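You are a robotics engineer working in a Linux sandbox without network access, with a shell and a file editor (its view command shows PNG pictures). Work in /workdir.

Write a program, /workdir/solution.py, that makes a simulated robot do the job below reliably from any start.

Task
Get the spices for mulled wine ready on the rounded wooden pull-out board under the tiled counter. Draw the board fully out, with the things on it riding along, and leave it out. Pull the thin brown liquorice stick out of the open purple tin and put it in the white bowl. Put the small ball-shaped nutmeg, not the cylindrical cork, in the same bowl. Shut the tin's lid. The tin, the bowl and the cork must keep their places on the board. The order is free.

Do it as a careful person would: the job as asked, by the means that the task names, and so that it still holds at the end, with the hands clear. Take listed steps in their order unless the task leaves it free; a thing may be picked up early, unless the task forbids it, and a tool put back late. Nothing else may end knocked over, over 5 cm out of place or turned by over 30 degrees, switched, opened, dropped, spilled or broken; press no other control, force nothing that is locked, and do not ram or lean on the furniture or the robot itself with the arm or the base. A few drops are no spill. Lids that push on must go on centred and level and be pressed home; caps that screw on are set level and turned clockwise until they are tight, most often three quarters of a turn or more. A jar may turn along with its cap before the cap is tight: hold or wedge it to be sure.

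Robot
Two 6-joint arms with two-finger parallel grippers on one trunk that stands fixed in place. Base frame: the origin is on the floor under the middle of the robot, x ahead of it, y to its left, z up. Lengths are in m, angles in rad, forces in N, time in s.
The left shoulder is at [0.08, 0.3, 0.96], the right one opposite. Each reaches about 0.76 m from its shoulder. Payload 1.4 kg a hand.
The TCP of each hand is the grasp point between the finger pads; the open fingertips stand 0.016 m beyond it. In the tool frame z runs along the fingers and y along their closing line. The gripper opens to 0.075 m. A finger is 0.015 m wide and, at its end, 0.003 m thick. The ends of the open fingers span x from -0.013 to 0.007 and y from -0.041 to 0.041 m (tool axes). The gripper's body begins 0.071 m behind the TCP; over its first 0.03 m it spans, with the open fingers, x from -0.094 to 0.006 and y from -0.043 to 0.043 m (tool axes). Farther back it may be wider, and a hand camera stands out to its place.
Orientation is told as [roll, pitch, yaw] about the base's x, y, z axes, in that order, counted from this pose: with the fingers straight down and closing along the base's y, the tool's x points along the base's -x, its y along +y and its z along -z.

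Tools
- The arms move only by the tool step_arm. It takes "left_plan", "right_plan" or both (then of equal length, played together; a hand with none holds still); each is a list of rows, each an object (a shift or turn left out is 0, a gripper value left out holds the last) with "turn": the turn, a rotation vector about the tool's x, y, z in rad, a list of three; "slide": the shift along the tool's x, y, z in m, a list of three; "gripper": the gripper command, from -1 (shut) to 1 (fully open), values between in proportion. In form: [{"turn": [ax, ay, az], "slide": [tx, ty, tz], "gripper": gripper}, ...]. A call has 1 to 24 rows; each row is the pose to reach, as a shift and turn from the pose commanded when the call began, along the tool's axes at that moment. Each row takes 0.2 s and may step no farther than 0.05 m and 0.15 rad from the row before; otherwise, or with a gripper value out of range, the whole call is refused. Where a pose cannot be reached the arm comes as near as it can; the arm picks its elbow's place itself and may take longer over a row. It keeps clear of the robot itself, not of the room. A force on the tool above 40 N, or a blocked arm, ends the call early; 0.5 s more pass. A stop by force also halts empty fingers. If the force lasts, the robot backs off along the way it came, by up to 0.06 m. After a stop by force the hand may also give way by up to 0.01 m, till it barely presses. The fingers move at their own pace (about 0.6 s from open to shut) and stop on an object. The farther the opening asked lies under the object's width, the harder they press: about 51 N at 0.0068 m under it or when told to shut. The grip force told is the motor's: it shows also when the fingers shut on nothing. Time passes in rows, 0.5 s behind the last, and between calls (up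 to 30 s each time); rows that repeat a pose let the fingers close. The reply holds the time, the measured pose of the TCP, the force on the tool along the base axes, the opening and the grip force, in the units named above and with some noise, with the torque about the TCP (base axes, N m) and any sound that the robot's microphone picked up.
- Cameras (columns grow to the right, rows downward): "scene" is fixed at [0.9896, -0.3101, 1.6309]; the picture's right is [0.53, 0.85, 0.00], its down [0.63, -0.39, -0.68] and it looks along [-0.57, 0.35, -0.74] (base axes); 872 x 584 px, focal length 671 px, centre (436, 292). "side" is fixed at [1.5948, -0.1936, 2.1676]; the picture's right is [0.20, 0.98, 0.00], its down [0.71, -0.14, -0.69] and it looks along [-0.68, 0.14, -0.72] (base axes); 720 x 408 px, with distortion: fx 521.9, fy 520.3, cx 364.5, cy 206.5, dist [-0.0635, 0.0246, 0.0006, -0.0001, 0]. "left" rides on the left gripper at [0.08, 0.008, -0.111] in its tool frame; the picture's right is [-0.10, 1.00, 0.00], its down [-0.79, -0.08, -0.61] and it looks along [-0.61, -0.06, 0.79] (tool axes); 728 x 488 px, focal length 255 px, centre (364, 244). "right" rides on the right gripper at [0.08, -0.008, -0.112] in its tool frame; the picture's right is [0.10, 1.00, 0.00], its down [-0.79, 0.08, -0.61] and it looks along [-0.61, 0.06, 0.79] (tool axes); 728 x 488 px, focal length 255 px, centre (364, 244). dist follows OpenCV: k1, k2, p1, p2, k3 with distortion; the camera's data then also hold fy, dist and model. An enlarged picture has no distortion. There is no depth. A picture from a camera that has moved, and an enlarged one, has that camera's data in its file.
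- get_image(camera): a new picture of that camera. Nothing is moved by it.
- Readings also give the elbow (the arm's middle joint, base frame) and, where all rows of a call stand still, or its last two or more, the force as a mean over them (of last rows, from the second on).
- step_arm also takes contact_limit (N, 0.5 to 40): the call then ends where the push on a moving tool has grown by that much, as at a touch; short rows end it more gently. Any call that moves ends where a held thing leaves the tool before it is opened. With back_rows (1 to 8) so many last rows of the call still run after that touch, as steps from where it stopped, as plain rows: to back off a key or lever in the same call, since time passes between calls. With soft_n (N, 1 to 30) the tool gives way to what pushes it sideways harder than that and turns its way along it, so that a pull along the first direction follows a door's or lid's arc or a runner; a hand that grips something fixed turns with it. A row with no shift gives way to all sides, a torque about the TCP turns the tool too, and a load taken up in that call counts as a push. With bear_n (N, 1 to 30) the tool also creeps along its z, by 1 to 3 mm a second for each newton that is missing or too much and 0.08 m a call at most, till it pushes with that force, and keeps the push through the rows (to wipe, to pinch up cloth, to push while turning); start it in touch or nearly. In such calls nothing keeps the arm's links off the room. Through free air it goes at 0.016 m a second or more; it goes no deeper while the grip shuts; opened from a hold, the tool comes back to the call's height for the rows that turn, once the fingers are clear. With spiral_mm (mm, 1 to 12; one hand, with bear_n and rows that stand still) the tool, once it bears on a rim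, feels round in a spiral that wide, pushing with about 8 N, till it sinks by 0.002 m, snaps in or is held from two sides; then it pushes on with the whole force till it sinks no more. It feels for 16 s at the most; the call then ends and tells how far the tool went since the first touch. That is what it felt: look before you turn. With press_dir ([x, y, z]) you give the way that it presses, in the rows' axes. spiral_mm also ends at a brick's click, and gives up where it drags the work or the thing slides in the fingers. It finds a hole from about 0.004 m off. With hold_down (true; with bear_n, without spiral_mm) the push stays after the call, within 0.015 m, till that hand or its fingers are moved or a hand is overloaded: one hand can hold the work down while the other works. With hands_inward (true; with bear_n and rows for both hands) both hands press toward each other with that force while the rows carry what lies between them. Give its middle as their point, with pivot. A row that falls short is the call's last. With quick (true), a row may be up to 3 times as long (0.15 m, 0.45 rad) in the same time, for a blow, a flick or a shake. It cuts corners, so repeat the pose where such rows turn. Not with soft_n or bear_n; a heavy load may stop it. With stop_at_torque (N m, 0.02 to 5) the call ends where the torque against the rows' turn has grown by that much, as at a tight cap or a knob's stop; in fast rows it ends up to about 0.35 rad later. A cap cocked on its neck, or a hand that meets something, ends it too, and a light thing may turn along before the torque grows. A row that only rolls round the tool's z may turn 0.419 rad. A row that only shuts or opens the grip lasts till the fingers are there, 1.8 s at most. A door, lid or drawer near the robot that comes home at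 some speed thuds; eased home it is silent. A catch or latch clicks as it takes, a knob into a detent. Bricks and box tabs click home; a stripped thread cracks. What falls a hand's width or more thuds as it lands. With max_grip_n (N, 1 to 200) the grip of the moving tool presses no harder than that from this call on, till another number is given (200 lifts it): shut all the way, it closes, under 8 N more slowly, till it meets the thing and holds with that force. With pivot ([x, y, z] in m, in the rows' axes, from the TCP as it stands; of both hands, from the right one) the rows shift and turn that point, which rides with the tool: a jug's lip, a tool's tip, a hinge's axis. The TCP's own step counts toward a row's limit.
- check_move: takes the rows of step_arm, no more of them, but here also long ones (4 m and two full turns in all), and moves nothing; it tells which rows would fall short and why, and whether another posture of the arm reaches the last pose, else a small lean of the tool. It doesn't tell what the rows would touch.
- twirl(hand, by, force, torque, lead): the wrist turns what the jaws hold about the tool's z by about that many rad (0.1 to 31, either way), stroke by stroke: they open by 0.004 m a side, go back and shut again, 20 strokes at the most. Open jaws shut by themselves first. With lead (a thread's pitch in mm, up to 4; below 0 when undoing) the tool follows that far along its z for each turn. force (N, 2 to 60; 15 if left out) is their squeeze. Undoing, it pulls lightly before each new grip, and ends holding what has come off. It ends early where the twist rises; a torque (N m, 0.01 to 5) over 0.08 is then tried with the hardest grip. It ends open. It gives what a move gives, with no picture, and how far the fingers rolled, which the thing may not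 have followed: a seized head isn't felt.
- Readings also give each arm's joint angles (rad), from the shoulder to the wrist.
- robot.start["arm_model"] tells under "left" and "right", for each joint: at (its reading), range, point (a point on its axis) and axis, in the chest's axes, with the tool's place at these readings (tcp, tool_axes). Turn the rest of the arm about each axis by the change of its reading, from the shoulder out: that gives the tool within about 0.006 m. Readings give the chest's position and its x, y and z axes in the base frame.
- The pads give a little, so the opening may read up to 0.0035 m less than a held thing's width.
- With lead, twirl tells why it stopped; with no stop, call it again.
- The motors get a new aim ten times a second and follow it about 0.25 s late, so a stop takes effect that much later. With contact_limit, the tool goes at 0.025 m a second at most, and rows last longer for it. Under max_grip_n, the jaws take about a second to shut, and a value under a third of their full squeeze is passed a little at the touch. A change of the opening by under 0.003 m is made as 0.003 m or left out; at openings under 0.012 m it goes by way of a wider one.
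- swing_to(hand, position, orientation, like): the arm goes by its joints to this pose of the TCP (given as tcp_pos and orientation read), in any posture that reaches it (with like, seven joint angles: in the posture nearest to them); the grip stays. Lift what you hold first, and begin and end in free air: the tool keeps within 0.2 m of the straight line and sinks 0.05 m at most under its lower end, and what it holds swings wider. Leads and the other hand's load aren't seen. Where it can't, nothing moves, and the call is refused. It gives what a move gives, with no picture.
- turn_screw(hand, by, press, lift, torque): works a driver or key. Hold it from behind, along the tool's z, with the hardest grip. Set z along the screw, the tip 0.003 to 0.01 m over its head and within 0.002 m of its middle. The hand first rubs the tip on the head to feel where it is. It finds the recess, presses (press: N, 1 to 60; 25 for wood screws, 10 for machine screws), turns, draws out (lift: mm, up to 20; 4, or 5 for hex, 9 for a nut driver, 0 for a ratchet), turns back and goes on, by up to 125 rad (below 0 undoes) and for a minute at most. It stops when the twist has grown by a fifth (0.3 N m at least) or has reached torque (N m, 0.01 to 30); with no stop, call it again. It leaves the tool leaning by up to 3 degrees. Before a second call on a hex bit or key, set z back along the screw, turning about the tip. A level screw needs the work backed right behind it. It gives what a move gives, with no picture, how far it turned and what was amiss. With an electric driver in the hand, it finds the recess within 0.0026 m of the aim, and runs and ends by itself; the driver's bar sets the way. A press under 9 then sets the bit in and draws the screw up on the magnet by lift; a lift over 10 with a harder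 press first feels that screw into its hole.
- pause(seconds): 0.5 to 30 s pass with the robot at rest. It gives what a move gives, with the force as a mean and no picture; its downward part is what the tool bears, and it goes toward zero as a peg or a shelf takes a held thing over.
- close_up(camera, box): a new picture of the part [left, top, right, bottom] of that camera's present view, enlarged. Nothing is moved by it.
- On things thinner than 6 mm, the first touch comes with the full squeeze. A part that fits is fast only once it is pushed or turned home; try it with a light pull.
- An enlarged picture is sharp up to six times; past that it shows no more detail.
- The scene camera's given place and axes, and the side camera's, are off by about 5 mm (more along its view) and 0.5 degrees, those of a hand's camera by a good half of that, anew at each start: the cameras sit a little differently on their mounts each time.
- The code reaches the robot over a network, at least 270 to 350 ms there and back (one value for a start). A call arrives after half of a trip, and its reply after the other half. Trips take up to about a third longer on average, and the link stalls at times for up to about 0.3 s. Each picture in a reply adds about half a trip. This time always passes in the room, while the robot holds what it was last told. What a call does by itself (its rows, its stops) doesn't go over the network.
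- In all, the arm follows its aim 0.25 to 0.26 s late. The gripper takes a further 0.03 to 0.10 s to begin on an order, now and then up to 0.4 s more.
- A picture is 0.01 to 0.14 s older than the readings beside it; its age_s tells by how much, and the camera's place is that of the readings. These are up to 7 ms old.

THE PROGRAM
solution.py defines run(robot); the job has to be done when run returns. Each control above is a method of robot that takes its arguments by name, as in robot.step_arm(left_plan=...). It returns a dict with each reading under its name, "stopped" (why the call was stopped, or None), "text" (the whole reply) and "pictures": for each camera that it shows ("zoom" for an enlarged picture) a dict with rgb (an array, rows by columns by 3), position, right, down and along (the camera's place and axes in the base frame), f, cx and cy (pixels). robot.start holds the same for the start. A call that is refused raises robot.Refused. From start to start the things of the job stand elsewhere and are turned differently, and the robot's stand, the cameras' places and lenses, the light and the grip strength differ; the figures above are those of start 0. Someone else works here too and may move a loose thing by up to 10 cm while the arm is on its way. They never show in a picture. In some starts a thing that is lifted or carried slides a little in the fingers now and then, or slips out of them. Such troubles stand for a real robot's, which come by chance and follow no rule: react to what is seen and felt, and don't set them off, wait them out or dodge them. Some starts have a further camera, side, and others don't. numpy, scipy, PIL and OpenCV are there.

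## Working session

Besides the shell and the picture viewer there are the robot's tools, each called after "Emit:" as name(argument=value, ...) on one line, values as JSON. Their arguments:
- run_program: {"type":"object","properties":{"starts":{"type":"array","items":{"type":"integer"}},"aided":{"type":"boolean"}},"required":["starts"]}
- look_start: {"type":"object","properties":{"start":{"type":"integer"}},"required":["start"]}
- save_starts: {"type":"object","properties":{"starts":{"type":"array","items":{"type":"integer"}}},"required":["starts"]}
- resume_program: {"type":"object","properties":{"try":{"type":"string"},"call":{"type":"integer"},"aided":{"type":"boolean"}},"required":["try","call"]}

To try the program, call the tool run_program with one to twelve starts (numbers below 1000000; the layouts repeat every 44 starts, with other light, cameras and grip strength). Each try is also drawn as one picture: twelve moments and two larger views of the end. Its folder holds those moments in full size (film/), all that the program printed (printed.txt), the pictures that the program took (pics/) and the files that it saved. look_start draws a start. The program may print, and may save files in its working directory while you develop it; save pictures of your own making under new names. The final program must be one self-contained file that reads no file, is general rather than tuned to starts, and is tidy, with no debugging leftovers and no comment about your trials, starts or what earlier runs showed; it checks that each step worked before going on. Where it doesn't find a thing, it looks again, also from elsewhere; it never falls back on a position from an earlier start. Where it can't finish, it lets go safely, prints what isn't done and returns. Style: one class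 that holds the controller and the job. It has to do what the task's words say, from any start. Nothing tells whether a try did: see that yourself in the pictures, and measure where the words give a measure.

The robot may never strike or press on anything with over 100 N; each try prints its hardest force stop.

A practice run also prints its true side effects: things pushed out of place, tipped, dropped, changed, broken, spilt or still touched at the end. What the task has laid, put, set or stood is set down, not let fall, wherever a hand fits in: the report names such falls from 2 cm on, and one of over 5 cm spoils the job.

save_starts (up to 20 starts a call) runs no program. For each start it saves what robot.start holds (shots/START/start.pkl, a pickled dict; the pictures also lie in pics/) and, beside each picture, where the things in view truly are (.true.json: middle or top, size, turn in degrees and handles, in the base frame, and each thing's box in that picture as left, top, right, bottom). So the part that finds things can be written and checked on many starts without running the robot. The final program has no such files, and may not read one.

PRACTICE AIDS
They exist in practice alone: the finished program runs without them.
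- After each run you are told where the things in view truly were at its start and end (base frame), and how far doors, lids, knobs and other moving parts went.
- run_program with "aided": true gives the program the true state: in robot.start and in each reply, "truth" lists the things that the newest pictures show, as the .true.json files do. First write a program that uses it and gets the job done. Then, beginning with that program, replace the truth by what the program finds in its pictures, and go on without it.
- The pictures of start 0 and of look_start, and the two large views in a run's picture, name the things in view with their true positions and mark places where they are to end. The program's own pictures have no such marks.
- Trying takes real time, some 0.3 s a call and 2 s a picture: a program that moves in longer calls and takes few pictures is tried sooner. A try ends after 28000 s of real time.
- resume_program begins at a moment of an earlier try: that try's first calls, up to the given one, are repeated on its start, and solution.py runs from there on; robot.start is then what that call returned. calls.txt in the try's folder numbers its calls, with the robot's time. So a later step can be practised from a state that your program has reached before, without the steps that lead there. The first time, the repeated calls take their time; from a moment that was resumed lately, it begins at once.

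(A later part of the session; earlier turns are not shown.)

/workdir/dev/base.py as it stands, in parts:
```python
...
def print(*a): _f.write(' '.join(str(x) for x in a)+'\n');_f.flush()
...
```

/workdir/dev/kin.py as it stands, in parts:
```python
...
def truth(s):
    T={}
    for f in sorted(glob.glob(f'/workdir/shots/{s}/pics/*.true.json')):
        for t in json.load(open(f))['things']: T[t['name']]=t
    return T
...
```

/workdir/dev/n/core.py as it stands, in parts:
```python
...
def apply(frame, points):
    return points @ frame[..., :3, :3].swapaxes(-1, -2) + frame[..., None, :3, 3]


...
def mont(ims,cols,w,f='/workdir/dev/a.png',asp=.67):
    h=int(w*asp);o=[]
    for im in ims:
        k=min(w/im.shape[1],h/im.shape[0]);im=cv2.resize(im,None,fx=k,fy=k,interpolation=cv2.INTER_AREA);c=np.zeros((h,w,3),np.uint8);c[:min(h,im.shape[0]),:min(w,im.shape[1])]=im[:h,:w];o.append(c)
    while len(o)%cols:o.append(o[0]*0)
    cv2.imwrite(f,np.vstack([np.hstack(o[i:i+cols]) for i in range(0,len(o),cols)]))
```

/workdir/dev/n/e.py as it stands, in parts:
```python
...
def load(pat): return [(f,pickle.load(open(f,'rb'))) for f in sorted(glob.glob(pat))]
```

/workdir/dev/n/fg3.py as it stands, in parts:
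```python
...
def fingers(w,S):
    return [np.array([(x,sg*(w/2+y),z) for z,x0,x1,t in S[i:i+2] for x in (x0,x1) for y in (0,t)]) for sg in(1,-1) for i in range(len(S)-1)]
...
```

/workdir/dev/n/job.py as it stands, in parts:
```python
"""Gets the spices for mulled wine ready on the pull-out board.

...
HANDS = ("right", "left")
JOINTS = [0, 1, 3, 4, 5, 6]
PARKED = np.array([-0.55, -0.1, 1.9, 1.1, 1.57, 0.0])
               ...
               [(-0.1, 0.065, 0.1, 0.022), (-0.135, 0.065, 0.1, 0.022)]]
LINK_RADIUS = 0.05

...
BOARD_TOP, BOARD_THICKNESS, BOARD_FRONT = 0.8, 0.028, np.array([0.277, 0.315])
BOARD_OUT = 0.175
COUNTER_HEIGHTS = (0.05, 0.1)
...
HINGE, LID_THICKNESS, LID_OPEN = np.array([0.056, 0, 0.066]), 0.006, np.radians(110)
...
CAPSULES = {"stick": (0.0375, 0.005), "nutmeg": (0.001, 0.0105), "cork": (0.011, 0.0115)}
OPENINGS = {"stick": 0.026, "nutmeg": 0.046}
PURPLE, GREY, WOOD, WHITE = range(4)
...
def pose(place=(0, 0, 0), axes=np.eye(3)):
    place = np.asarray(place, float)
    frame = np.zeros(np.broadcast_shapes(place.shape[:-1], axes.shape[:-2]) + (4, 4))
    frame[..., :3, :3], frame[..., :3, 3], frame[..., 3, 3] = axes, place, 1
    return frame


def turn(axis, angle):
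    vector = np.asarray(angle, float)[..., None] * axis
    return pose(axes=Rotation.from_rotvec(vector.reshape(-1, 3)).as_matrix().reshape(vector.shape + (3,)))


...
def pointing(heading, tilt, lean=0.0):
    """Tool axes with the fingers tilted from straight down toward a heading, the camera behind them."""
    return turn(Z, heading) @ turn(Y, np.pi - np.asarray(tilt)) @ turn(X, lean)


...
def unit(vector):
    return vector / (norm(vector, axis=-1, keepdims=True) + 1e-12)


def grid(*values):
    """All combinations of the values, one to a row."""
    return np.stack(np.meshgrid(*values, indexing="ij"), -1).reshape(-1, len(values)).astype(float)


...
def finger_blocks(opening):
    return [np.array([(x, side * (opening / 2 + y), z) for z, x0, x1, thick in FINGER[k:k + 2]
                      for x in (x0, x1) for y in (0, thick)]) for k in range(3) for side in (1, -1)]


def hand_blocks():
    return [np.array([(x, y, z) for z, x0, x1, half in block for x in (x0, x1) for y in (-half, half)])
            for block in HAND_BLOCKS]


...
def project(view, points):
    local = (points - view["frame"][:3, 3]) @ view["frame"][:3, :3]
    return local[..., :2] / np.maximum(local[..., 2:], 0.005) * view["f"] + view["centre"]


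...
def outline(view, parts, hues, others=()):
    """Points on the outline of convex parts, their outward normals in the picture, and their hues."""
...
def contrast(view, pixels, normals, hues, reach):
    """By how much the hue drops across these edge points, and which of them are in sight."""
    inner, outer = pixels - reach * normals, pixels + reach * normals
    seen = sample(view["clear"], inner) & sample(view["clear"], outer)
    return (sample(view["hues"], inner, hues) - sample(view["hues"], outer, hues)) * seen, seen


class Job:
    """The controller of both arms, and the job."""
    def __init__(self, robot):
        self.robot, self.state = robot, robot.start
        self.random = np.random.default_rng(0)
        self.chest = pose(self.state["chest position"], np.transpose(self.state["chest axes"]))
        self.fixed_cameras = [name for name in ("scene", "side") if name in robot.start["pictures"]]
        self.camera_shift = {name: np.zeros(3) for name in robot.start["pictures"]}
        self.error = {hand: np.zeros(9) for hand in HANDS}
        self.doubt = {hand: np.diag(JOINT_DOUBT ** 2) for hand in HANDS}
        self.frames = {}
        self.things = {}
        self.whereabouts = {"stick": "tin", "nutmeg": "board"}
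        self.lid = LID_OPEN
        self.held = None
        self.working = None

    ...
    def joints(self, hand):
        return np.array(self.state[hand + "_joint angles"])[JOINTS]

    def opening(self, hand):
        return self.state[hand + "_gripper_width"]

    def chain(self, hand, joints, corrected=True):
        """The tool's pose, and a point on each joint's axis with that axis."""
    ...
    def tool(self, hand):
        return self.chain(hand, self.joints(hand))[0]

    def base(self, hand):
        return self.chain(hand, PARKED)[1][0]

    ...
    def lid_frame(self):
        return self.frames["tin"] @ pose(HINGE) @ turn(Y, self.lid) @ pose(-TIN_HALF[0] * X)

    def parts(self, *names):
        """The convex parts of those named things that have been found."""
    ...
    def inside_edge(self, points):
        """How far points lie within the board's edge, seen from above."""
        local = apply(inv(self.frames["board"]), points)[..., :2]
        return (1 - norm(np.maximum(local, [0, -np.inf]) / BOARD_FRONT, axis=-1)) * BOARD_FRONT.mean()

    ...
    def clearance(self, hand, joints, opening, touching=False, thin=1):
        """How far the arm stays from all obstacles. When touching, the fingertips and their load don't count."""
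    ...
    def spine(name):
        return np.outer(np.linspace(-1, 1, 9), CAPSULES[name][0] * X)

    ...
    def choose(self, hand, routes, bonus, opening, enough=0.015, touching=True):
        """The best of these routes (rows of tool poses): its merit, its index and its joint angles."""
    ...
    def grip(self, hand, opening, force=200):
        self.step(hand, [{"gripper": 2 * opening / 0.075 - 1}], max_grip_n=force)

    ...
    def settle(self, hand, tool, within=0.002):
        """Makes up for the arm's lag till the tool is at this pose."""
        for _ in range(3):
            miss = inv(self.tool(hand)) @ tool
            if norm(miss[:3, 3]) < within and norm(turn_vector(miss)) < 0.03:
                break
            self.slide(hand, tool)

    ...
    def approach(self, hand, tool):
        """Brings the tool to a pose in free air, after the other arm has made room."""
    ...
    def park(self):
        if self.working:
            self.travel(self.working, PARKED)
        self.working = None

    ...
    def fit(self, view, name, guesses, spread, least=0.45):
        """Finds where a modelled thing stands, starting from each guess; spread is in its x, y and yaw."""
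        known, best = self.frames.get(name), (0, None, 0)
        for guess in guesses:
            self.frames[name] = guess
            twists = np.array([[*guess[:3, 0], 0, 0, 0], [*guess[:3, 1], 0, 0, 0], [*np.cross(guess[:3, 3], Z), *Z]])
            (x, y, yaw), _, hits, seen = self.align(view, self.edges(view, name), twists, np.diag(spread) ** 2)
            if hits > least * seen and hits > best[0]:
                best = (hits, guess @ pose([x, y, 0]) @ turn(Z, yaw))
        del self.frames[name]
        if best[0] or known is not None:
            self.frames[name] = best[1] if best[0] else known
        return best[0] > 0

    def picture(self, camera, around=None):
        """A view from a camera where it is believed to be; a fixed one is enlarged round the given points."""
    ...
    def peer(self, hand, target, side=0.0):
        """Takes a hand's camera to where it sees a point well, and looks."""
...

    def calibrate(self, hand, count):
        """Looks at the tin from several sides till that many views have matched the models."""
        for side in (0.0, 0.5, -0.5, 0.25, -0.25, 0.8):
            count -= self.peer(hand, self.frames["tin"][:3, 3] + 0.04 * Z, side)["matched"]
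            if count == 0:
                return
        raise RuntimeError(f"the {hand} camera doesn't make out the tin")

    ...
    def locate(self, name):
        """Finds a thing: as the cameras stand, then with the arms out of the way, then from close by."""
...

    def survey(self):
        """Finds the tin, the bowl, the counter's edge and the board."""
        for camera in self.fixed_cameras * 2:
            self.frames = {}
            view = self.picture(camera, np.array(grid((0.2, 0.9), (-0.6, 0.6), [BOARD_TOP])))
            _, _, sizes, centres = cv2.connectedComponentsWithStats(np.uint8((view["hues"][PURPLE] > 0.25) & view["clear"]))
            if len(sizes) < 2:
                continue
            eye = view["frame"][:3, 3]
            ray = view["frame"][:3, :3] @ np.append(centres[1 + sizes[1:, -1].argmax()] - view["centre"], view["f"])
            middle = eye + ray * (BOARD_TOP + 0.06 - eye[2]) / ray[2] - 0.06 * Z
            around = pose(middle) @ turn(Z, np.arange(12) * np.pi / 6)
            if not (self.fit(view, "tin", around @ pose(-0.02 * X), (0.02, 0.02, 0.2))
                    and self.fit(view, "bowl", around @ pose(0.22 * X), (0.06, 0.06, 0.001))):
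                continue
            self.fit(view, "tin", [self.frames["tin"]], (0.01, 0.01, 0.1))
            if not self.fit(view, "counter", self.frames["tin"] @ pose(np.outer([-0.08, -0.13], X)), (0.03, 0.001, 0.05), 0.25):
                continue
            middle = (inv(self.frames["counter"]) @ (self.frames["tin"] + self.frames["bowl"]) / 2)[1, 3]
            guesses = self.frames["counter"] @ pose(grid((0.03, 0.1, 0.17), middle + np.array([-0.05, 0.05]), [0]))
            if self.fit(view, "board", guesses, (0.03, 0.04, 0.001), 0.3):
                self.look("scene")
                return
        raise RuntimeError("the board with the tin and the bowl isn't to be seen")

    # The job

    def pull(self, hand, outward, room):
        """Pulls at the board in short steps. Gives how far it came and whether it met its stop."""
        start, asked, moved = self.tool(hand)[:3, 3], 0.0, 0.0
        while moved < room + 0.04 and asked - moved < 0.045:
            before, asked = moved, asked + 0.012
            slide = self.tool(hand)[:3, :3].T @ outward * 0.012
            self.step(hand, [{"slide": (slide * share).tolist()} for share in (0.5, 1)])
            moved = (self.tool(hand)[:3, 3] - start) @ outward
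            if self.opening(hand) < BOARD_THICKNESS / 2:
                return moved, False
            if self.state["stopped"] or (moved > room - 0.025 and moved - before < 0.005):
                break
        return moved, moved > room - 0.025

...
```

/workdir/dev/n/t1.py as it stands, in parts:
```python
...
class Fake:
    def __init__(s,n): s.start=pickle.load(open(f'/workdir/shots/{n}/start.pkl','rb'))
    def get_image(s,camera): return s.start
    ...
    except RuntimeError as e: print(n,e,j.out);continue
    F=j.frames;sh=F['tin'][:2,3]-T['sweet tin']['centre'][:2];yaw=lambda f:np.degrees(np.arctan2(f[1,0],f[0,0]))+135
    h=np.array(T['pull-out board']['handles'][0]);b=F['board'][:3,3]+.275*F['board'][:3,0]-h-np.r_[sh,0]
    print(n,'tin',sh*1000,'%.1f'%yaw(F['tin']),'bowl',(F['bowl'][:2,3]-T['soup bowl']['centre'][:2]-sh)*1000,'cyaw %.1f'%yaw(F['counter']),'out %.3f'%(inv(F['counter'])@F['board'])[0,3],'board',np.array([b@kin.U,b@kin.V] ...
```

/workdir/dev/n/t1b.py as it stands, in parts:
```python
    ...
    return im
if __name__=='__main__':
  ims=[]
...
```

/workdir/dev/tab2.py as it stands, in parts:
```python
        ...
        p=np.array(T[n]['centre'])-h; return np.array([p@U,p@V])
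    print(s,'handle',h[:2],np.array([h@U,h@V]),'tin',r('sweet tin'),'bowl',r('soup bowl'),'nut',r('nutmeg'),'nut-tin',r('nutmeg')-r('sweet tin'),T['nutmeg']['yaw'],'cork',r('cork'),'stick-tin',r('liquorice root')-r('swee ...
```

View /workdir/dev/a.png

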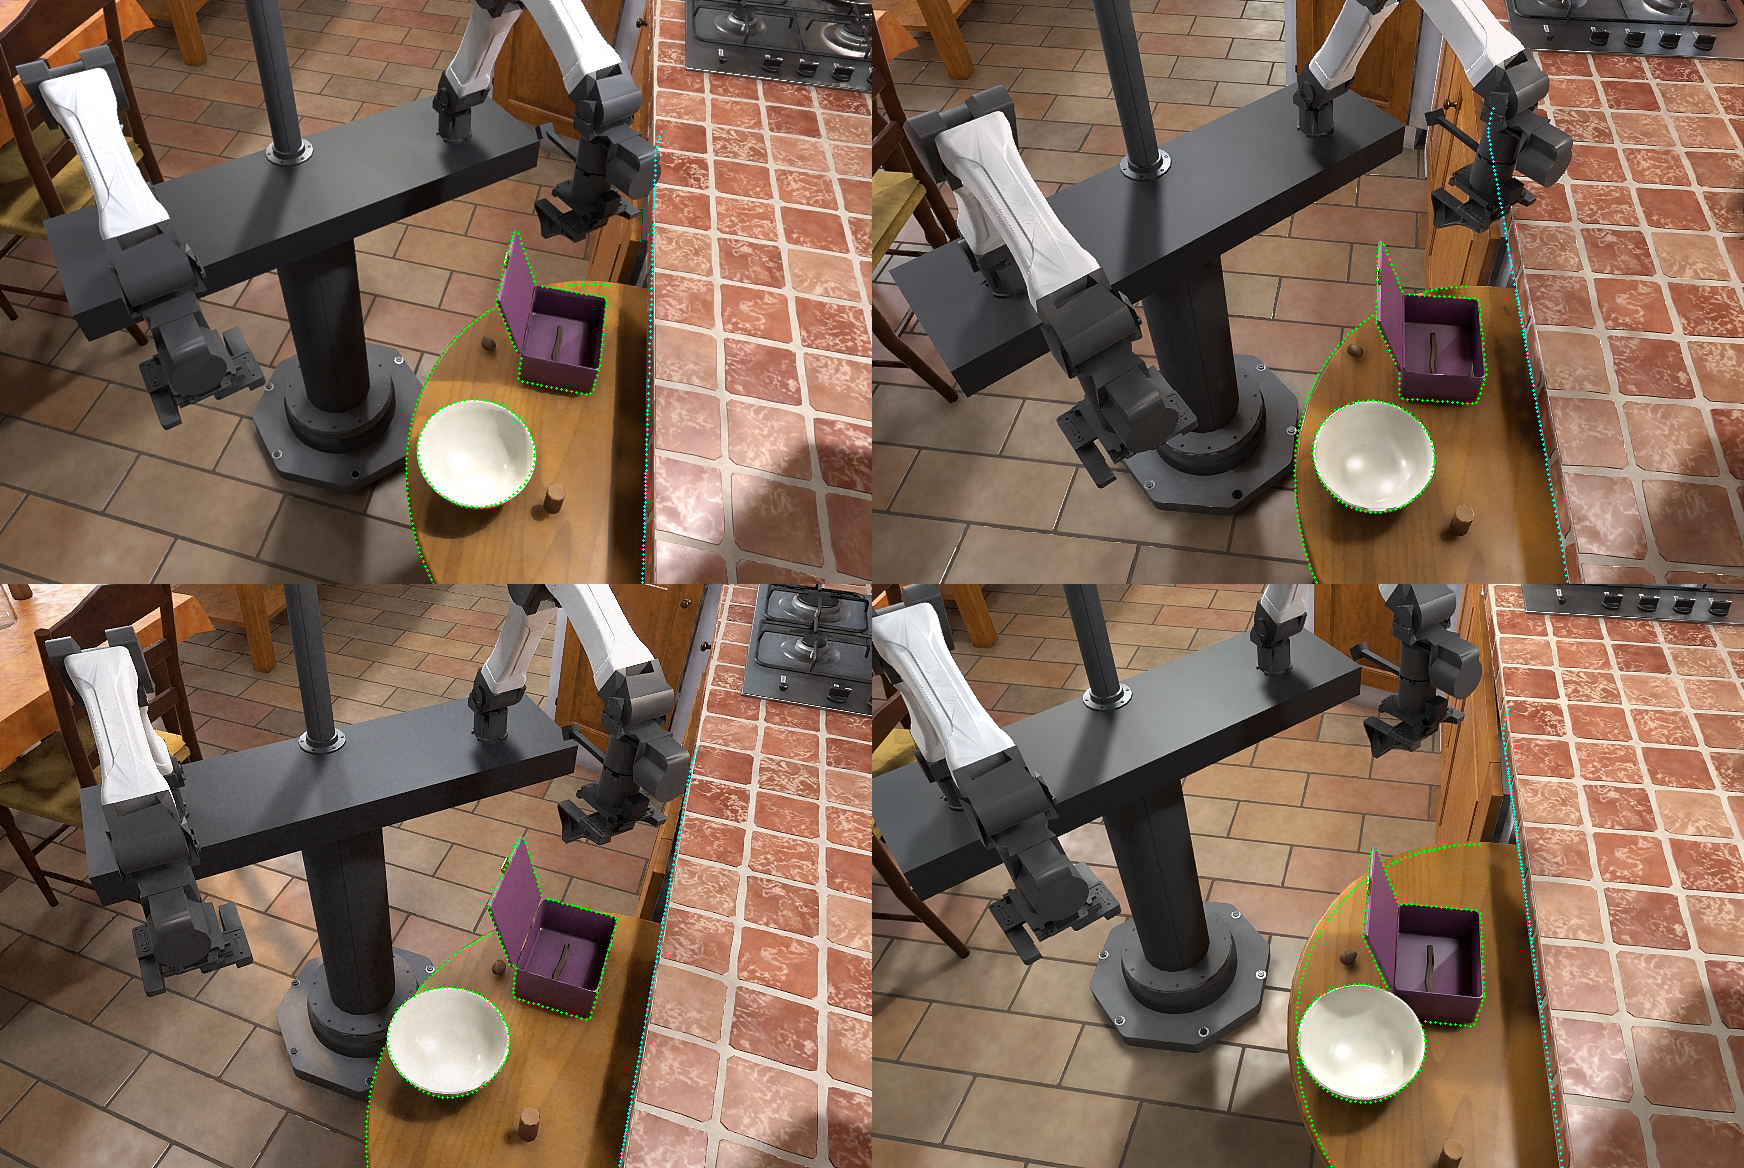

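```bash
cd /workdir/dev/n; cp job.py job_v0.py; python3 - <<'E'
s=open('job.py').read()
a=s.index('    def survey(self):')
s=s[:a]+'''    def survey(self):
        """Finds the tin, the bowl, the counter's edge and the board."""
        for camera in self.fixed_cameras:
            self.frames = {}
            view = self.picture(camera, grid((0.2, 0.9), (-0.6, 0.6), [BOARD_TOP]))
            purple = np.uint8((view["hues"][PURPLE] > 0.25) & view["clear"])
            _, _, sizes, centres = cv2.connectedComponentsWithStats(purple)
            if len(sizes) < 2:
                continue
            eye = view["frame"][:3, 3]
            ray = view["frame"][:3, :3] @ np.append(centres[1 + sizes[1:, -1].argmax()] - view["centre"], view["f"])
            middle = eye + ray * (BOARD_TOP + 0.06 - eye[2]) / ray[2] - 0.06 * Z
            around = pose(middle) @ turn(Z, np.arange(12) * np.pi / 6)
            if not (self.fit(view, "tin", around @ pose(-0.02 * X), (0.02, 0.02, 0.2))
                    and self.fit(view, "bowl", around @ pose(0.22 * X), (0.06, 0.06, 0.001))):
                continue
            self.fit(view, "tin", [self.frames["tin"]], (0.01, 0.01, 0.1))
            guesses = self.frames["tin"] @ pose(np.outer([-0.08, -0.13], X))
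            if not self.fit(view, "counter", guesses, (0.03, 0.001, 0.02), 0.25):
                continue
            middle = (inv(self.frames["counter"]) @ (self.frames["tin"] + self.frames["bowl"]) / 2)[1, 3]
            guesses = self.frames["counter"] @ pose(grid((0.02, 0.05, 0.1, 0.17), middle + np.array([-0.04, 0.04]), [0]))
            if self.fit(view, "board", guesses, (0.03, 0.04, 0.001), 0.3):
                self.look("scene")
                return True
        return False

    # The job

    def pull(self, hand, outward, room):
        """Pulls at the board in short steps. Gives how far the hand came and whether it met the stop."""
        start, moved = self.tool(hand)[:3, 3], [0.0, 0.0]
        for asked in np.arange(0.01, room + 0.1, 0.01):
            slide = self.tool(hand)[:3, :3].T @ outward * 0.01
            self.step(hand, [{"slide": (slide * share).tolist()} for share in (0.5, 1)])
            moved.append((self.tool(hand)[:3, 3] - start) @ outward)
            if self.opening(hand) < BOARD_THICKNESS / 2:
                break
            if self.state["stopped"] or asked - moved[-1] > 0.05:
                return moved[-1], moved[-1] > room - 0.04
            if moved[-1] > room - 0.04 and asked > 0.025 and moved[-1] - moved[-3] < 0.01:
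                return moved[-1], True
        return moved[-1], False

    def draw_board(self):
        """Pinches the board's edge and pulls it to its stop."""
        hand, board = "right", self.frames["board"]
        outward, room = board[:3, 0], BOARD_OUT - (inv(self.frames["counter"]) @ board)[0, 3]
        self.spot("nutmeg", self.fixed_cameras)
        self.calibrate(hand)
        angle, swing, tilt, side = np.radians(grid(range(-30, 61, 5), range(-30, 31, 10), (0, 6, 12), (-90, 90))).T
        rim = np.c_[np.cos(angle), np.sin(angle)]
        normal = unit(np.c_[rim / BOARD_FRONT, 0 * angle])
        inside = np.c_[rim * BOARD_FRONT, 0 * angle - BOARD_THICKNESS / 2] - 0.022 * normal
        heading = np.arctan2(-normal[:, 1], -normal[:, 0]) + swing
        grips = pose(inside) @ pointing(heading, np.pi / 2 - tilt) @ turn(Z, side)
        shifts = np.stack([0.07 * normal, 0 * normal, 0 * normal + (room + 0.02) * X, 0.06 * normal + room * X], 1)
        routes = board @ pose(shifts) @ grips[:, None]
        bonus = -0.03 * tilt - 0.005 * np.abs(swing) - 0.003 * np.abs(angle - 0.35)
        k = self.choose(hand, routes, bonus, FULLY_OPEN, 0.02, False)[1]
        if k is None:
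            raise RuntimeError("the board's edge is out of reach")
        self.grip(hand, FULLY_OPEN)
        self.approach(hand, routes[k, 0])
        self.slide(hand, routes[k, 1])
        self.grip(hand, 0.0)
        moved, at_stop = self.pull(hand, outward, room)
        self.slide(hand, pose(-0.012 * outward * at_stop) @ self.tool(hand))
        self.grip(hand, FULLY_OPEN)
        self.slide(hand, pose(board[:3, :3] @ shifts[k, 0]) @ self.tool(hand))
        return self.ride(moved * outward) @ outward > moved - 0.02 and at_stop

    def ride(self, guess):
        """Measures how far the board has carried its things, and moves their models along."""
        tin, corners = self.frames["tin"], np.vstack(self.parts("tin", "bowl"))
        view = self.picture("scene", np.vstack([corners, corners + guess]))
        bowl = self.frames.pop("bowl")
        if not self.fit(view, "tin", pose(np.outer([1, 0.7, 0.35, 0], guess)) @ tin, (0.02, 0.008, 0.03)):
            self.frames["tin"] = pose(guess) @ tin
        shift = (self.frames["tin"] - tin)[:3, 3]
        self.frames.update(bowl=pose(shift) @ bowl, board=pose(shift) @ self.frames["board"])
        self.things = {name: pose(shift) @ frame for name, frame in self.things.items()}
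        self.fit(view, "bowl", [self.frames["bowl"]], (0.01, 0.01, 0.001))
        return shift

    def pick(self, name):
        """Takes a thing up with the hand that does it best; it is looked at again from just above."""
        plans = []
        for hand in HANDS:
            merit, route = self.plan_grasp(hand, name, self.things[name], self.whereabouts[name])
            if route is not None:
                direct = self.plan_into_bowl(hand, name, self.things[name], route[-1])[0] > 0.004
                plans.append((merit + 0.006 * direct, hand, route))
        if not plans:
            raise RuntimeError(f"no hand can get at the {name}")
        _, hand, route = max(plans, key=lambda plan: plan[0])
        self.calibrate(hand)
        self.grip(hand, OPENINGS[name])
        for _ in range(3):
            planned = self.things[name]
            self.approach(hand, route[0])
            if not self.spot(name, [hand] + self.fixed_cameras):
                raise RuntimeError(f"the {name} is out of sight")
            move = inv(planned) @ self.things[name]
            if norm(move[:3, 3] * [0.4 if name == "stick" else 1, 1, 1]) < 0.008 and abs(move[1, 0]) < 0.15:
                break
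            route = self.plan_grasp(hand, name, self.things[name], self.whereabouts[name])[1]
            if route is None or self.whereabouts[name] == "bowl":
                raise RuntimeError(f"the {name} has been moved")
        else:
            raise RuntimeError(f"the {name} doesn't lie still")
        route = pose((self.things[name] - planned)[:3, 3]) @ route
        self.settle(hand, route[0])
        self.slide(hand, route[2])
        self.settle(hand, route[2], 0.0015)
        self.slide(hand, route[3], pace=0.006)
        self.grip(hand, 0.0, 25)
        self.held = name, inv(route[3]) @ self.things.pop(name)
        self.check_hold(hand)
        self.slide(hand, route[0])

    def check_hold(self, hand):
        name = self.held[0]
        if not 0.8 < self.opening(hand) / CAPSULES[name][1] < 3:
            self.held = None
            raise RuntimeError(f"the {hand} hand doesn't hold the {name}")

    def put_down(self, hand):
        """Sets the held thing down in the bowl or, if that is out of reach, on the board for the other hand."""
        self.check_hold(hand)
        (name, grasp), tool = self.held, self.tool(hand)
        merit, route, frame = self.plan_into_bowl(hand, name, tool @ grasp, tool)
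        where = "bowl" if merit > (0.0 if hand == "right" else 0.004) else "board"
        if where == "board":
            _, route, frame = self.plan_relay(hand, name, tool @ grasp, tool)
        if route is None:
            raise RuntimeError(f"no place to set the {name} down")
        self.approach(hand, route[0])
        self.check_hold(hand)
        self.slide(hand, route[2])
        self.slide(hand, route[3], pace=0.006)
        self.grip(hand, self.opening(hand) + 0.014)
        self.held, self.things[name], self.whereabouts[name] = None, frame, where
        self.slide(hand, route[0])

    def bring(self, name, *goals):
        """Tells whether a thing is seen on one of these surfaces; if not, moves it on."""
        if not self.held:
            self.locate(name)
            if self.whereabouts[name] in goals:
                return True
            self.pick(name)
        self.put_down(self.working)
        return False

    def lid_angle(self):
        """The angle at which the lid's outline shows best."""
        view, lid, scores = self.picture("scene", np.vstack(self.parts("tin", "bowl"))), self.lid, {}
        for self.lid in np.radians([0, 4, 8, 12, *range(20, 121, 10)]):
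            points, normals, hues = outline(view, self.parts("tin"), [PURPLE] * 2, self.parts("bowl"))
            drop, seen = contrast(view, project(view, points), normals, hues, 4)
            scores[self.lid] = (np.clip(drop, 0, 0.3) - 0.15)[seen].sum()
        self.lid = lid
        return max(scores, key=scores.get)

    def shut_lid(self):
        """Tells whether the lid is seen to be shut; if not, guides it down with the shut fingers."""
        self.park()
        self.lid = self.lid_angle()
        if self.lid == 0:
            return True
        lid, self.press = self.lid, min(self.press + 0.06, 0.2)
        arc = turn(Y, np.linspace(lid, -self.press, 9)) @ pose([-0.085, 0, LID_THICKNESS + 0.002])
        tips = (self.frames["tin"] @ pose(HINGE) @ arc)[:, :3, 3]
        tips = np.vstack([tips[0] + 0.04 * self.lid_frame()[:3, 2], tips, tips[-1] + 0.06 * Z])
        swing, tilt = grid(np.linspace(-0.6, 0.6, 9), np.radians([48, 55, 62, 69])).T
        axes = pose(axes=self.frames["tin"][:3, :3]) @ pointing(np.pi + swing, tilt) @ pose(-0.016 * Z)
        routes, bonus = pose(tips) @ axes[:, None], -0.005 * np.abs(swing) - 0.01 * np.abs(tilt - 0.96)
        self.lid = 0.0
        plans = {hand: self.choose(hand, routes[:, :-2], bonus - 0.01 * (hand == "left"), 0.0) for hand in HANDS}
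        self.lid, hand = lid, max(HANDS, key=lambda arm: plans[arm][0])
        if plans[hand][1] is None:
            raise RuntimeError("the lid is out of reach")
        route = routes[plans[hand][1]]
        self.calibrate(hand)
        self.grip(hand, 0.0)
        self.approach(hand, route[0])
        self.slide(hand, *route[1:-1], pace=0.008)
        self.lid = 0.0
        self.slide(hand, route[-1])
        return False

    def back_off(self):
        """Draws an empty working hand back from whatever it has met."""
        hand = self.working
        if self.held and self.opening(hand) < 0.8 * CAPSULES[self.held[0]][1]:
            self.held = None
        if hand and not self.held:
            self.grip(hand, min(self.opening(hand) + 0.02, FULLY_OPEN))
            self.step(hand, [{"slide": [0, 0, -0.01 * row]} for row in range(1, 6)])

    def let_go(self):
        """Lowers a thing that is still held till it touches, and opens the hand."""
        if self.held:
            hand = self.working
            down, height = -self.tool(hand)[2, :3], self.tool(hand)[2, 3] - BOARD_TOP - 0.012
            self.step(hand, [{"slide": (down * depth).tolist()} for depth in np.linspace(0, height, 24)], contact_limit=15)
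            self.held = None
            self.back_off()

    def withdraw(self):
        self.park()
        return True

    def persist(self, tries, step, *arguments):
        """Repeats a step till it tells that it is done."""
        for _ in range(tries):
            try:
                if step(*arguments):
                    return True
            except (RuntimeError, self.robot.Refused) as trouble:
                print(trouble)
                self.back_off()
        self.let_go()
        return False

    def run(self):
        done = dict.fromkeys(("board out", "lid shut", "nutmeg in the bowl", "stick in the bowl"), False)
        for hand in HANDS:
            self.centre_camera(hand)
            self.step(hand, [{"slide": [0, 0, -0.001]}])
            self.play(hand, [PARKED], 0.035)
        if self.persist(3, self.survey):
            done["board out"] = self.persist(4, self.draw_board)
            if self.persist(8, self.bring, "stick", "board", "bowl"):
                done["lid shut"] = self.persist(5, self.shut_lid)
            for name in ("nutmeg", "stick"):
                done[f"{name} in the bowl"] = self.persist(8, self.bring, name, "bowl")
            self.persist(3, self.withdraw)
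        missing = [goal for goal, reached in done.items() if not reached]
        print("Not done: " + ", ".join(missing) if missing else "Done.")


def run(robot):
    Job(robot).run()
'''
s=s.replace('''            self.step(hand, [{"slide": [0, 0, -0.001]}])\n''','')
s=s.replace('BOARD_OUT = 0.175','BOARD_OUT = 0.18')
s=s.replace('LINK_RADIUS = 0.05','LINK_RADIUS, FULLY_OPEN = 0.05, 0.075')
s=s.replace('2 * opening / 0.075 - 1','2 * opening / FULLY_OPEN - 1')
s=s.replace('self.lid = LID_OPEN\n','self.lid, self.press = LID_OPEN, 0.02\n')
s=s.replace('''    def calibrate(self, hand, count):
        """Looks at the tin from several sides till that many views have matched the models."""
        for side''','''    def calibrate(self, hand):
        """Before a hand starts to work, it looks at the tin till its views match the models."""
        count = 2 if not self.error[hand].any() else int(self.working != hand)
        for side''')
s=s.replace('''            count -= self.peer(hand, self.frames["tin"][:3, 3] + 0.04 * Z, side)["matched"]
            if count == 0:
                return
        raise RuntimeError(f"the {hand} camera doesn't make out the tin")''','''            if count:
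                count -= self.peer(hand, self.frames["tin"][:3, 3] + 0.04 * Z, side)["matched"]
        if count:
            raise RuntimeError(f"the {hand} camera doesn't make out the tin")''')
s=s.replace('self.frames.get(name), (0, None, 0)','self.frames.get(name), (0, None)')
open('job.py','w').write(s)
E
cat > t2.py <<'E'
# kinematic dry run with the truth
from job import *
import job,pickle,sys,time
sys.path.insert(0,'..');import kin
np.set_printoptions(precision=3,suppress=True,linewidth=220)
class Fake:
    Refused=KeyError
    def __init__(s,n): s.start=pickle.load(open(f'/workdir/shots/{n}/start.pkl','rb'))
class J(Job):
    def __init__(s,n):
        Job.__init__(s,Fake(n));s.state={k:v for k,v in s.state.items() if k!='pictures'};s.T=T=kin.truth(n);s.log=[]
        fr=lambda p,y=-135:pose([p[0],p[1],.8])@turn(Z,np.radians(y))
        s.frames['tin']=fr(T['sweet tin']['centre']);s.frames['bowl']=fr(T['soup bowl']['centre'])
        s.frames['board']=fr(np.array(T['pull-out board']['handles'][0])-.275*kin.U);s.frames['counter']=s.frames['board']@pose(-.025*X)
        s.things['stick']=pose(T['liquorice root']['centre'])@turn(Z,np.radians(T['liquorice root']['yaw']))
        for k,t in T.items():
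            if 'cork' in k: s.things['cork']=pose(t['centre'])@turn(Y,np.pi/2)
        s.things['nutmeg']=pose([*T['nutmeg']['centre'][:2],.8105])
    def centre_camera(s,h):pass
    def survey(s):return True
    def play(s,hand,path,pace):
        q=np.zeros(7);q[JOINTS]=path[-1];s.state[hand+'_joint angles']=q
    def step(s,*a,**k):pass
    def travel(s,hand,goal):
        rec=[];pl=s.play
        s.play=lambda h,p,pc:(rec.append(p),pl(h,p,pc))
        try:Job.travel(s,hand,goal)
        finally: del s.play
        g=s.clearance(hand,rec[0],s.opening(hand));P=s.chain(hand,rec[0])[0][:,:3,3]
        if s.held: s.log.append('carry[gap %.0f zmax %.0f edge %.0f]'%(g.min()*1e3,(P[:,2].max()-.8)*1e3,s.inside_edge(P).min()*1e3))
        elif g.min()<min(.015,g[-1]-.003): s.log.append('TRAVEL %.0f'%(g.min()*1e3))
    def grip(s,hand,o,force=200):
        s.state[hand+'_gripper_width']=o if o or force==200 else 2*CAPSULES[s.cur][1]
    def look(s,c,around=None):
        s.error[c][0]=1e-9;s.doubt[c]=s.doubt[c]*.1
        return dict(matched=True)
    def spot(s,name,c):s.cur=name;return True
    def pull(s,hand,o,room):
        s.slide(hand,pose(.15*o)@s.tool(hand));t=s.tool(hand);l=inv(s.frames['board'])@t
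        s.log.append('pull v%.2f'%l[1,3]);return .15,True
    def ride(s,g):
        for k in('tin','bowl','board'):s.frames[k]=pose(g)@s.frames[k]
        s.things={k:pose(g)@f for k,f in s.things.items()};return g
    def lid_angle(s):return s.lid
    def pick(s,name):
        Job.pick(s,name);h=s.working;t=s.tool(h)
        s.log.append('%s %s m%.0f tilt%.0f'%(h[0].upper(),name,s.merit[h,name]*1e3,np.degrees(np.arccos(-t[2,2]))))
    merit={}
    def plan_grasp(s,hand,name,*a):
        r=Job.plan_grasp(s,hand,name,*a);s.merit[hand,name]=r[0];return r
    def plan_into_bowl(s,*a):
        r=Job.plan_into_bowl(s,*a);s.lm=r[0];return r
    def plan_relay(s,*a):
        r=Job.plan_relay(s,*a);s.lm=r[0];return r
    def put_down(s,h):
        n=s.held[0];Job.put_down(s,h);s.log.append('->%s m%.0f'%(s.whereabouts[n],s.lm*1e3))
    def shut_lid(s):
        r=Job.shut_lid(s)
        if not r:s.log.append('lid '+s.working[0].upper())
        return r
if __name__=='__main__':
  for n in map(int,sys.argv[1:]):
    j=J(n);t0=time.time();j.run();print(n,' | '.join(j.log),'%.0fs'%(time.time()-t0),flush=True)
E
export OMP_NUM_THREADS=1 OPENBLAS_NUM_THREADS=1; timeout 500 python3 t2.py 0 1 2
```

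```text
Done.
0 pull v0.17 | L stick m10 tilt14 | carry[gap 19 zmax 105 edge 37] | ->board m3 | lid R | R nutmeg m15 tilt22 | carry[gap 21 zmax 112 edge 49] | ->bowl m15 | L stick m15 tilt22 | carry[gap 19 zmax 135 edge 47] | ->board m19 | TRAVEL 7 | R stick m15 tilt22 | carry[gap 21 zmax 104 edge 60] | ->bowl m11 26s
Done.
1 pull v-0.00 | L stick m5 tilt29 | carry[gap 18 zmax 95 edge 39] | ->board m17 | lid R | R nutmeg m15 tilt22 | carry[gap 16 zmax 124 edge 48] | ->bowl m14 | R stick m13 tilt23 | carry[gap 21 zmax 114 edge 40] | ->bowl m8 10s
Done.
2 pull v0.15 | L stick m10 tilt14 | carry[gap 16 zmax 142 edge 76] | ->board m-7 | lid R | R nutmeg m15 tilt22 | carry[gap 22 zmax 104 edge 39] | ->bowl m15 | L stick m-2 tilt22 | carry[gap 20 zmax 105 edge 107] | ->bowl m5 25s
```

```bash
cd /workdir/dev/n; export OMP_NUM_THREADS=1 OPENBLAS_NUM_THREADS=1; (timeout 560 python3 t2.py $(seq 3 17) > o1.txt 2>&1 &  timeout 560 python3 t2.py $(seq 18 31) > o2.txt 2>&1; wait); cat o1.txt o2.txt | grep -v '^Done' | sed 's/carry\[gap \([0-9-]*\) zmax \([0-9]*\) edge \([0-9-]*\)\]/c(\1,\2,\3)/g; s/ | / /g'
```

```text
3 pull v0.03 L stick m5 tilt36 c(23,115,49) ->board m12 lid R R nutmeg m15 tilt22 c(19,101,81) ->bowl m9 R stick m9 tilt33 c(21,113,42) ->bowl m10 9s
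4 pull v-0.00 L stick m5 tilt36 c(18,102,42) ->board m20 lid R R nutmeg m15 tilt22 c(18,105,38) ->bowl m15 R stick m14 tilt14 c(20,128,40) ->bowl m5 11s
5 pull v0.15 R stick m9 tilt22 c(17,126,50) ->bowl m14 lid R R nutmeg m15 tilt22 c(22,105,43) ->bowl m8 8s
6 pull v0.03 L stick m4 tilt36 c(16,97,65) ->board m20 lid R R nutmeg m12 tilt43 c(18,104,52) ->bowl m14 R stick m14 tilt22 c(20,114,48) ->bowl m10 11s
no clear path for the left arm
no clear path for the left arm
no clear path for the left arm
no clear path for the left arm
no clear path for the left arm
no clear path for the left arm
no clear path for the left arm
no clear path for the left arm
'stick'
'stick'
'stick'
'stick'
'stick'
'stick'
'stick'
'stick'
Not done: lid shut, stick in the bowl
7 pull v-0.03 L stick m10 tilt21 R nutmeg m10 tilt57 c(21,111,30) ->bowl m13 31s
8 pull v-0.00 L stick m8 tilt29 c(12,116,76) ->board m20 lid R R nutmeg m15 tilt22 c(21,105,50) ->bowl m15 R stick m14 tilt22 c(19,113,52) ->bowl m11 11s
9 pull v0.12 L stick m10 tilt14 c(19,104,39) ->board m-3 lid R R nutmeg m14 tilt29 c(19,109,72) ->bowl m15 L stick m14 tilt14 c(19,121,35) ->board m11 R stick m15 tilt22 c(19,117,33) ->bowl m11 24s
10 pull v0.15 R stick m9 tilt22 c(17,144,66) ->bowl m14 lid R R nutmeg m15 tilt21 c(20,103,31) ->bowl m9 6s
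11 pull v0.17 R stick m9 tilt22 c(3,169,90) ->bowl m14 lid R R nutmeg m15 tilt21 c(19,114,56) ->bowl m8 7s
12 pull v0.10 L stick m11 tilt14 c(10,120,41) ->board m-8 lid R R nutmeg m15 tilt22 c(22,104,33) ->bowl m15 L stick m14 tilt14 c(11,127,47) ->board m11 TRAVEL 7 R stick m15 tilt21 c(19,108,41) ->bowl m10 23s
13 pull v0.03 L stick m6 tilt29 c(12,116,50) ->board m19 lid R R nutmeg m14 tilt29 c(20,106,46) ->bowl m15 L stick m14 tilt22 c(21,79,55) ->board m20 R stick m14 tilt14 c(20,112,49) ->bowl m5 12s
14 pull v0.15 L stick m8 tilt29 c(16,108,55) ->board m18 lid R R nutmeg m15 tilt22 c(20,103,44) ->bowl m15 R stick m11 tilt11 c(23,105,40) ->bowl m10 10s
15 pull v0.15 L stick m11 tilt14 c(18,99,45) ->board m14 lid R R nutmeg m14 tilt29 c(18,158,27) ->bowl m15 R stick m12 tilt23 c(21,116,40) ->bowl m11 13s
16 pull v0.08 L stick m11 tilt14 c(12,162,68) ->bowl m10 TRAVEL 0 lid R R nutmeg m14 tilt29 c(18,142,20) ->bowl m9 9s
17 pull v0.15 L stick m11 tilt22 c(20,102,40) ->board m10 lid R R nutmeg m15 tilt22 c(20,115,27) ->bowl m15 R stick m10 tilt44 c(21,137,54) ->bowl m11 11s
18 pull v0.03 R stick m-8 tilt33 c(13,185,99) ->bowl m13 lid R R nutmeg m14 tilt29 c(19,109,46) ->bowl m2 7s
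19 pull v0.17 L stick m6 tilt29 c(19,138,41) ->board m18 lid R R nutmeg m15 tilt22 c(23,121,63) ->bowl m15 R stick m12 tilt16 c(18,107,44) ->bowl m10 10s
20 pull v0.05 L stick m10 tilt14 c(13,192,48) ->board m16 lid R R nutmeg m15 tilt22 c(22,104,64) ->bowl m14 R stick m15 tilt22 c(20,106,48) ->bowl m10 10s
21 pull v0.03 L stick m1 tilt36 c(19,101,58) ->board m18 lid R R nutmeg m15 tilt22 c(17,120,24) ->bowl m14 R stick m13 tilt23 c(20,116,62) ->bowl m5 8s
22 pull v0.17 R stick m6 tilt29 c(4,170,90) ->bowl m14 lid R R nutmeg m15 tilt22 c(19,123,33) ->bowl m9 7s
23 pull v-0.00 L stick m-3 tilt50 c(18,98,57) ->board m16 lid R R nutmeg m15 tilt22 c(23,108,40) ->bowl m10 R stick m10 tilt27 c(19,123,47) ->bowl m8 8s
24 pull v0.15 L stick m11 tilt14 c(20,101,44) ->board m4 lid R R nutmeg m14 tilt29 c(22,122,49) ->bowl m15 L stick m15 tilt22 c(19,126,40) ->board m14 R stick m15 tilt22 c(21,111,43) ->bowl m11 22s
25 pull v0.12 L stick m10 tilt14 c(2,304,34) ->board m-12 TRAVEL -3 lid R R nutmeg m15 tilt21 c(23,110,53) ->bowl m15 R stick m15 tilt22 c(20,140,54) ->bowl m11 10s
26 pull v-0.00 L stick m4 tilt36 c(17,98,55) ->board m17 lid R R nutmeg m15 tilt21 c(20,100,40) ->bowl m14 R stick m13 tilt23 c(19,109,39) ->bowl m5 8s
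27 pull v0.03 R stick m-8 tilt50 c(17,181,73) ->bowl m12 lid R R nutmeg m15 tilt22 c(19,121,50) ->bowl m6 7s
28 pull v0.08 L stick m10 tilt14 c(18,106,36) ->board m-8 lid R R nutmeg m13 tilt36 c(18,105,37) ->bowl m14 L stick m14 tilt14 c(21,122,43) ->bowl m5 21s
29 pull v0.03 L stick m2 tilt36 c(18,99,73) ->board m20 lid R R nutmeg m15 tilt22 c(20,119,35) ->bowl m14 R stick m15 tilt22 c(22,113,56) ->bowl m8 9s
no clear path for the left arm
no clear path for the left arm
no clear path for the left arm
no clear path for the left arm
no clear path for the left arm
no clear path for the left arm
no clear path for the left arm
no clear path for the left arm
'stick'
'stick'
'stick'
'stick'
'stick'
'stick'
'stick'
'stick'
Not done: lid shut, stick in the bowl
30 pull v0.12 L stick m10 tilt14 R nutmeg m8 tilt57 c(18,121,47) ->bowl m13 22s
31 pull v0.03 L stick m-6 tilt50 c(10,143,61) ->board m16 lid R R nutmeg m15 tilt22 c(23,103,32) ->bowl m10 R stick m14 tilt22 c(24,120,52) ->bowl m1 8s
```

```bash
cd /workdir/dev/n; export OMP_NUM_THREADS=1 OPENBLAS_NUM_THREADS=1; cat > t3.py <<'E'
from t2 import *
from core import mont
def px(p): return np.round(np.c_[(0.45-p[:,1])*800,(0.85-p[:,0])*800]).astype(np.int32)
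def top(j,im=None):
    im=np.full((600,720,3),255,np.uint8) if im is None else im
    for nm,c in(('board',(150,200,230)),('counter',(150,150,230)),('bowl',(200,200,200)),('tin',(160,80,160))):
        for p in j.parts(nm): cv2.polylines(im,[cv2.convexHull(px(p))],True,c,2)
    for h in HANDS: cv2.circle(im,tuple(map(int,px(j.base(h)[None])[0])),6,(0,0,0),-1)
    for n,f in j.things.items(): cv2.polylines(im,[px(apply(f,j.spine(n)))],False,(0,60,120),int(CAPSULES[n][1]*1600))
    return im
def hand(j,im,h,q,c):
    t,P,_=j.chain(h,q)
    for b in finger_blocks(.02)+hand_blocks(): cv2.polylines(im,[cv2.convexHull(px(apply(t,b)))],True,c,1)
    cv2.polylines(im,[px(P)],False,c,2)
class K(J):
    def put_down(s,h):
        if s.held[0]=='stick' and not hasattr(s,'im'):
            s.im=top(s);hand(s,s.im,h,s.joints(h),(0,150,0));s.first=True
        try:J.put_down(s,h)
        finally:
          if s.first: 
            s.first=False
            if 'stick' in s.things: cv2.polylines(s.im,[px(apply(s.things['stick'],s.spine('stick')))],False,(0,0,255),6)
            hand(s,s.im,h,s.goal,(255,0,0));raise StopIteration
    def travel(s,h,g):s.goal=g;J.travel(s,h,g)
if __name__=='__main__':
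  ims=[]
  for n in map(int,sys.argv[1:]):
    j=K(n)
    try:j.run()
    except StopIteration:pass
    cv2.putText(j.im,str(n),(10,30),0,1,(0,0,0),2);ims.append(j.im)
  mont(ims,3,600,asp=.83)
E
python3 t3.py 7 30 25 0 12 2 18 27 31
```

```text
(no output)
```

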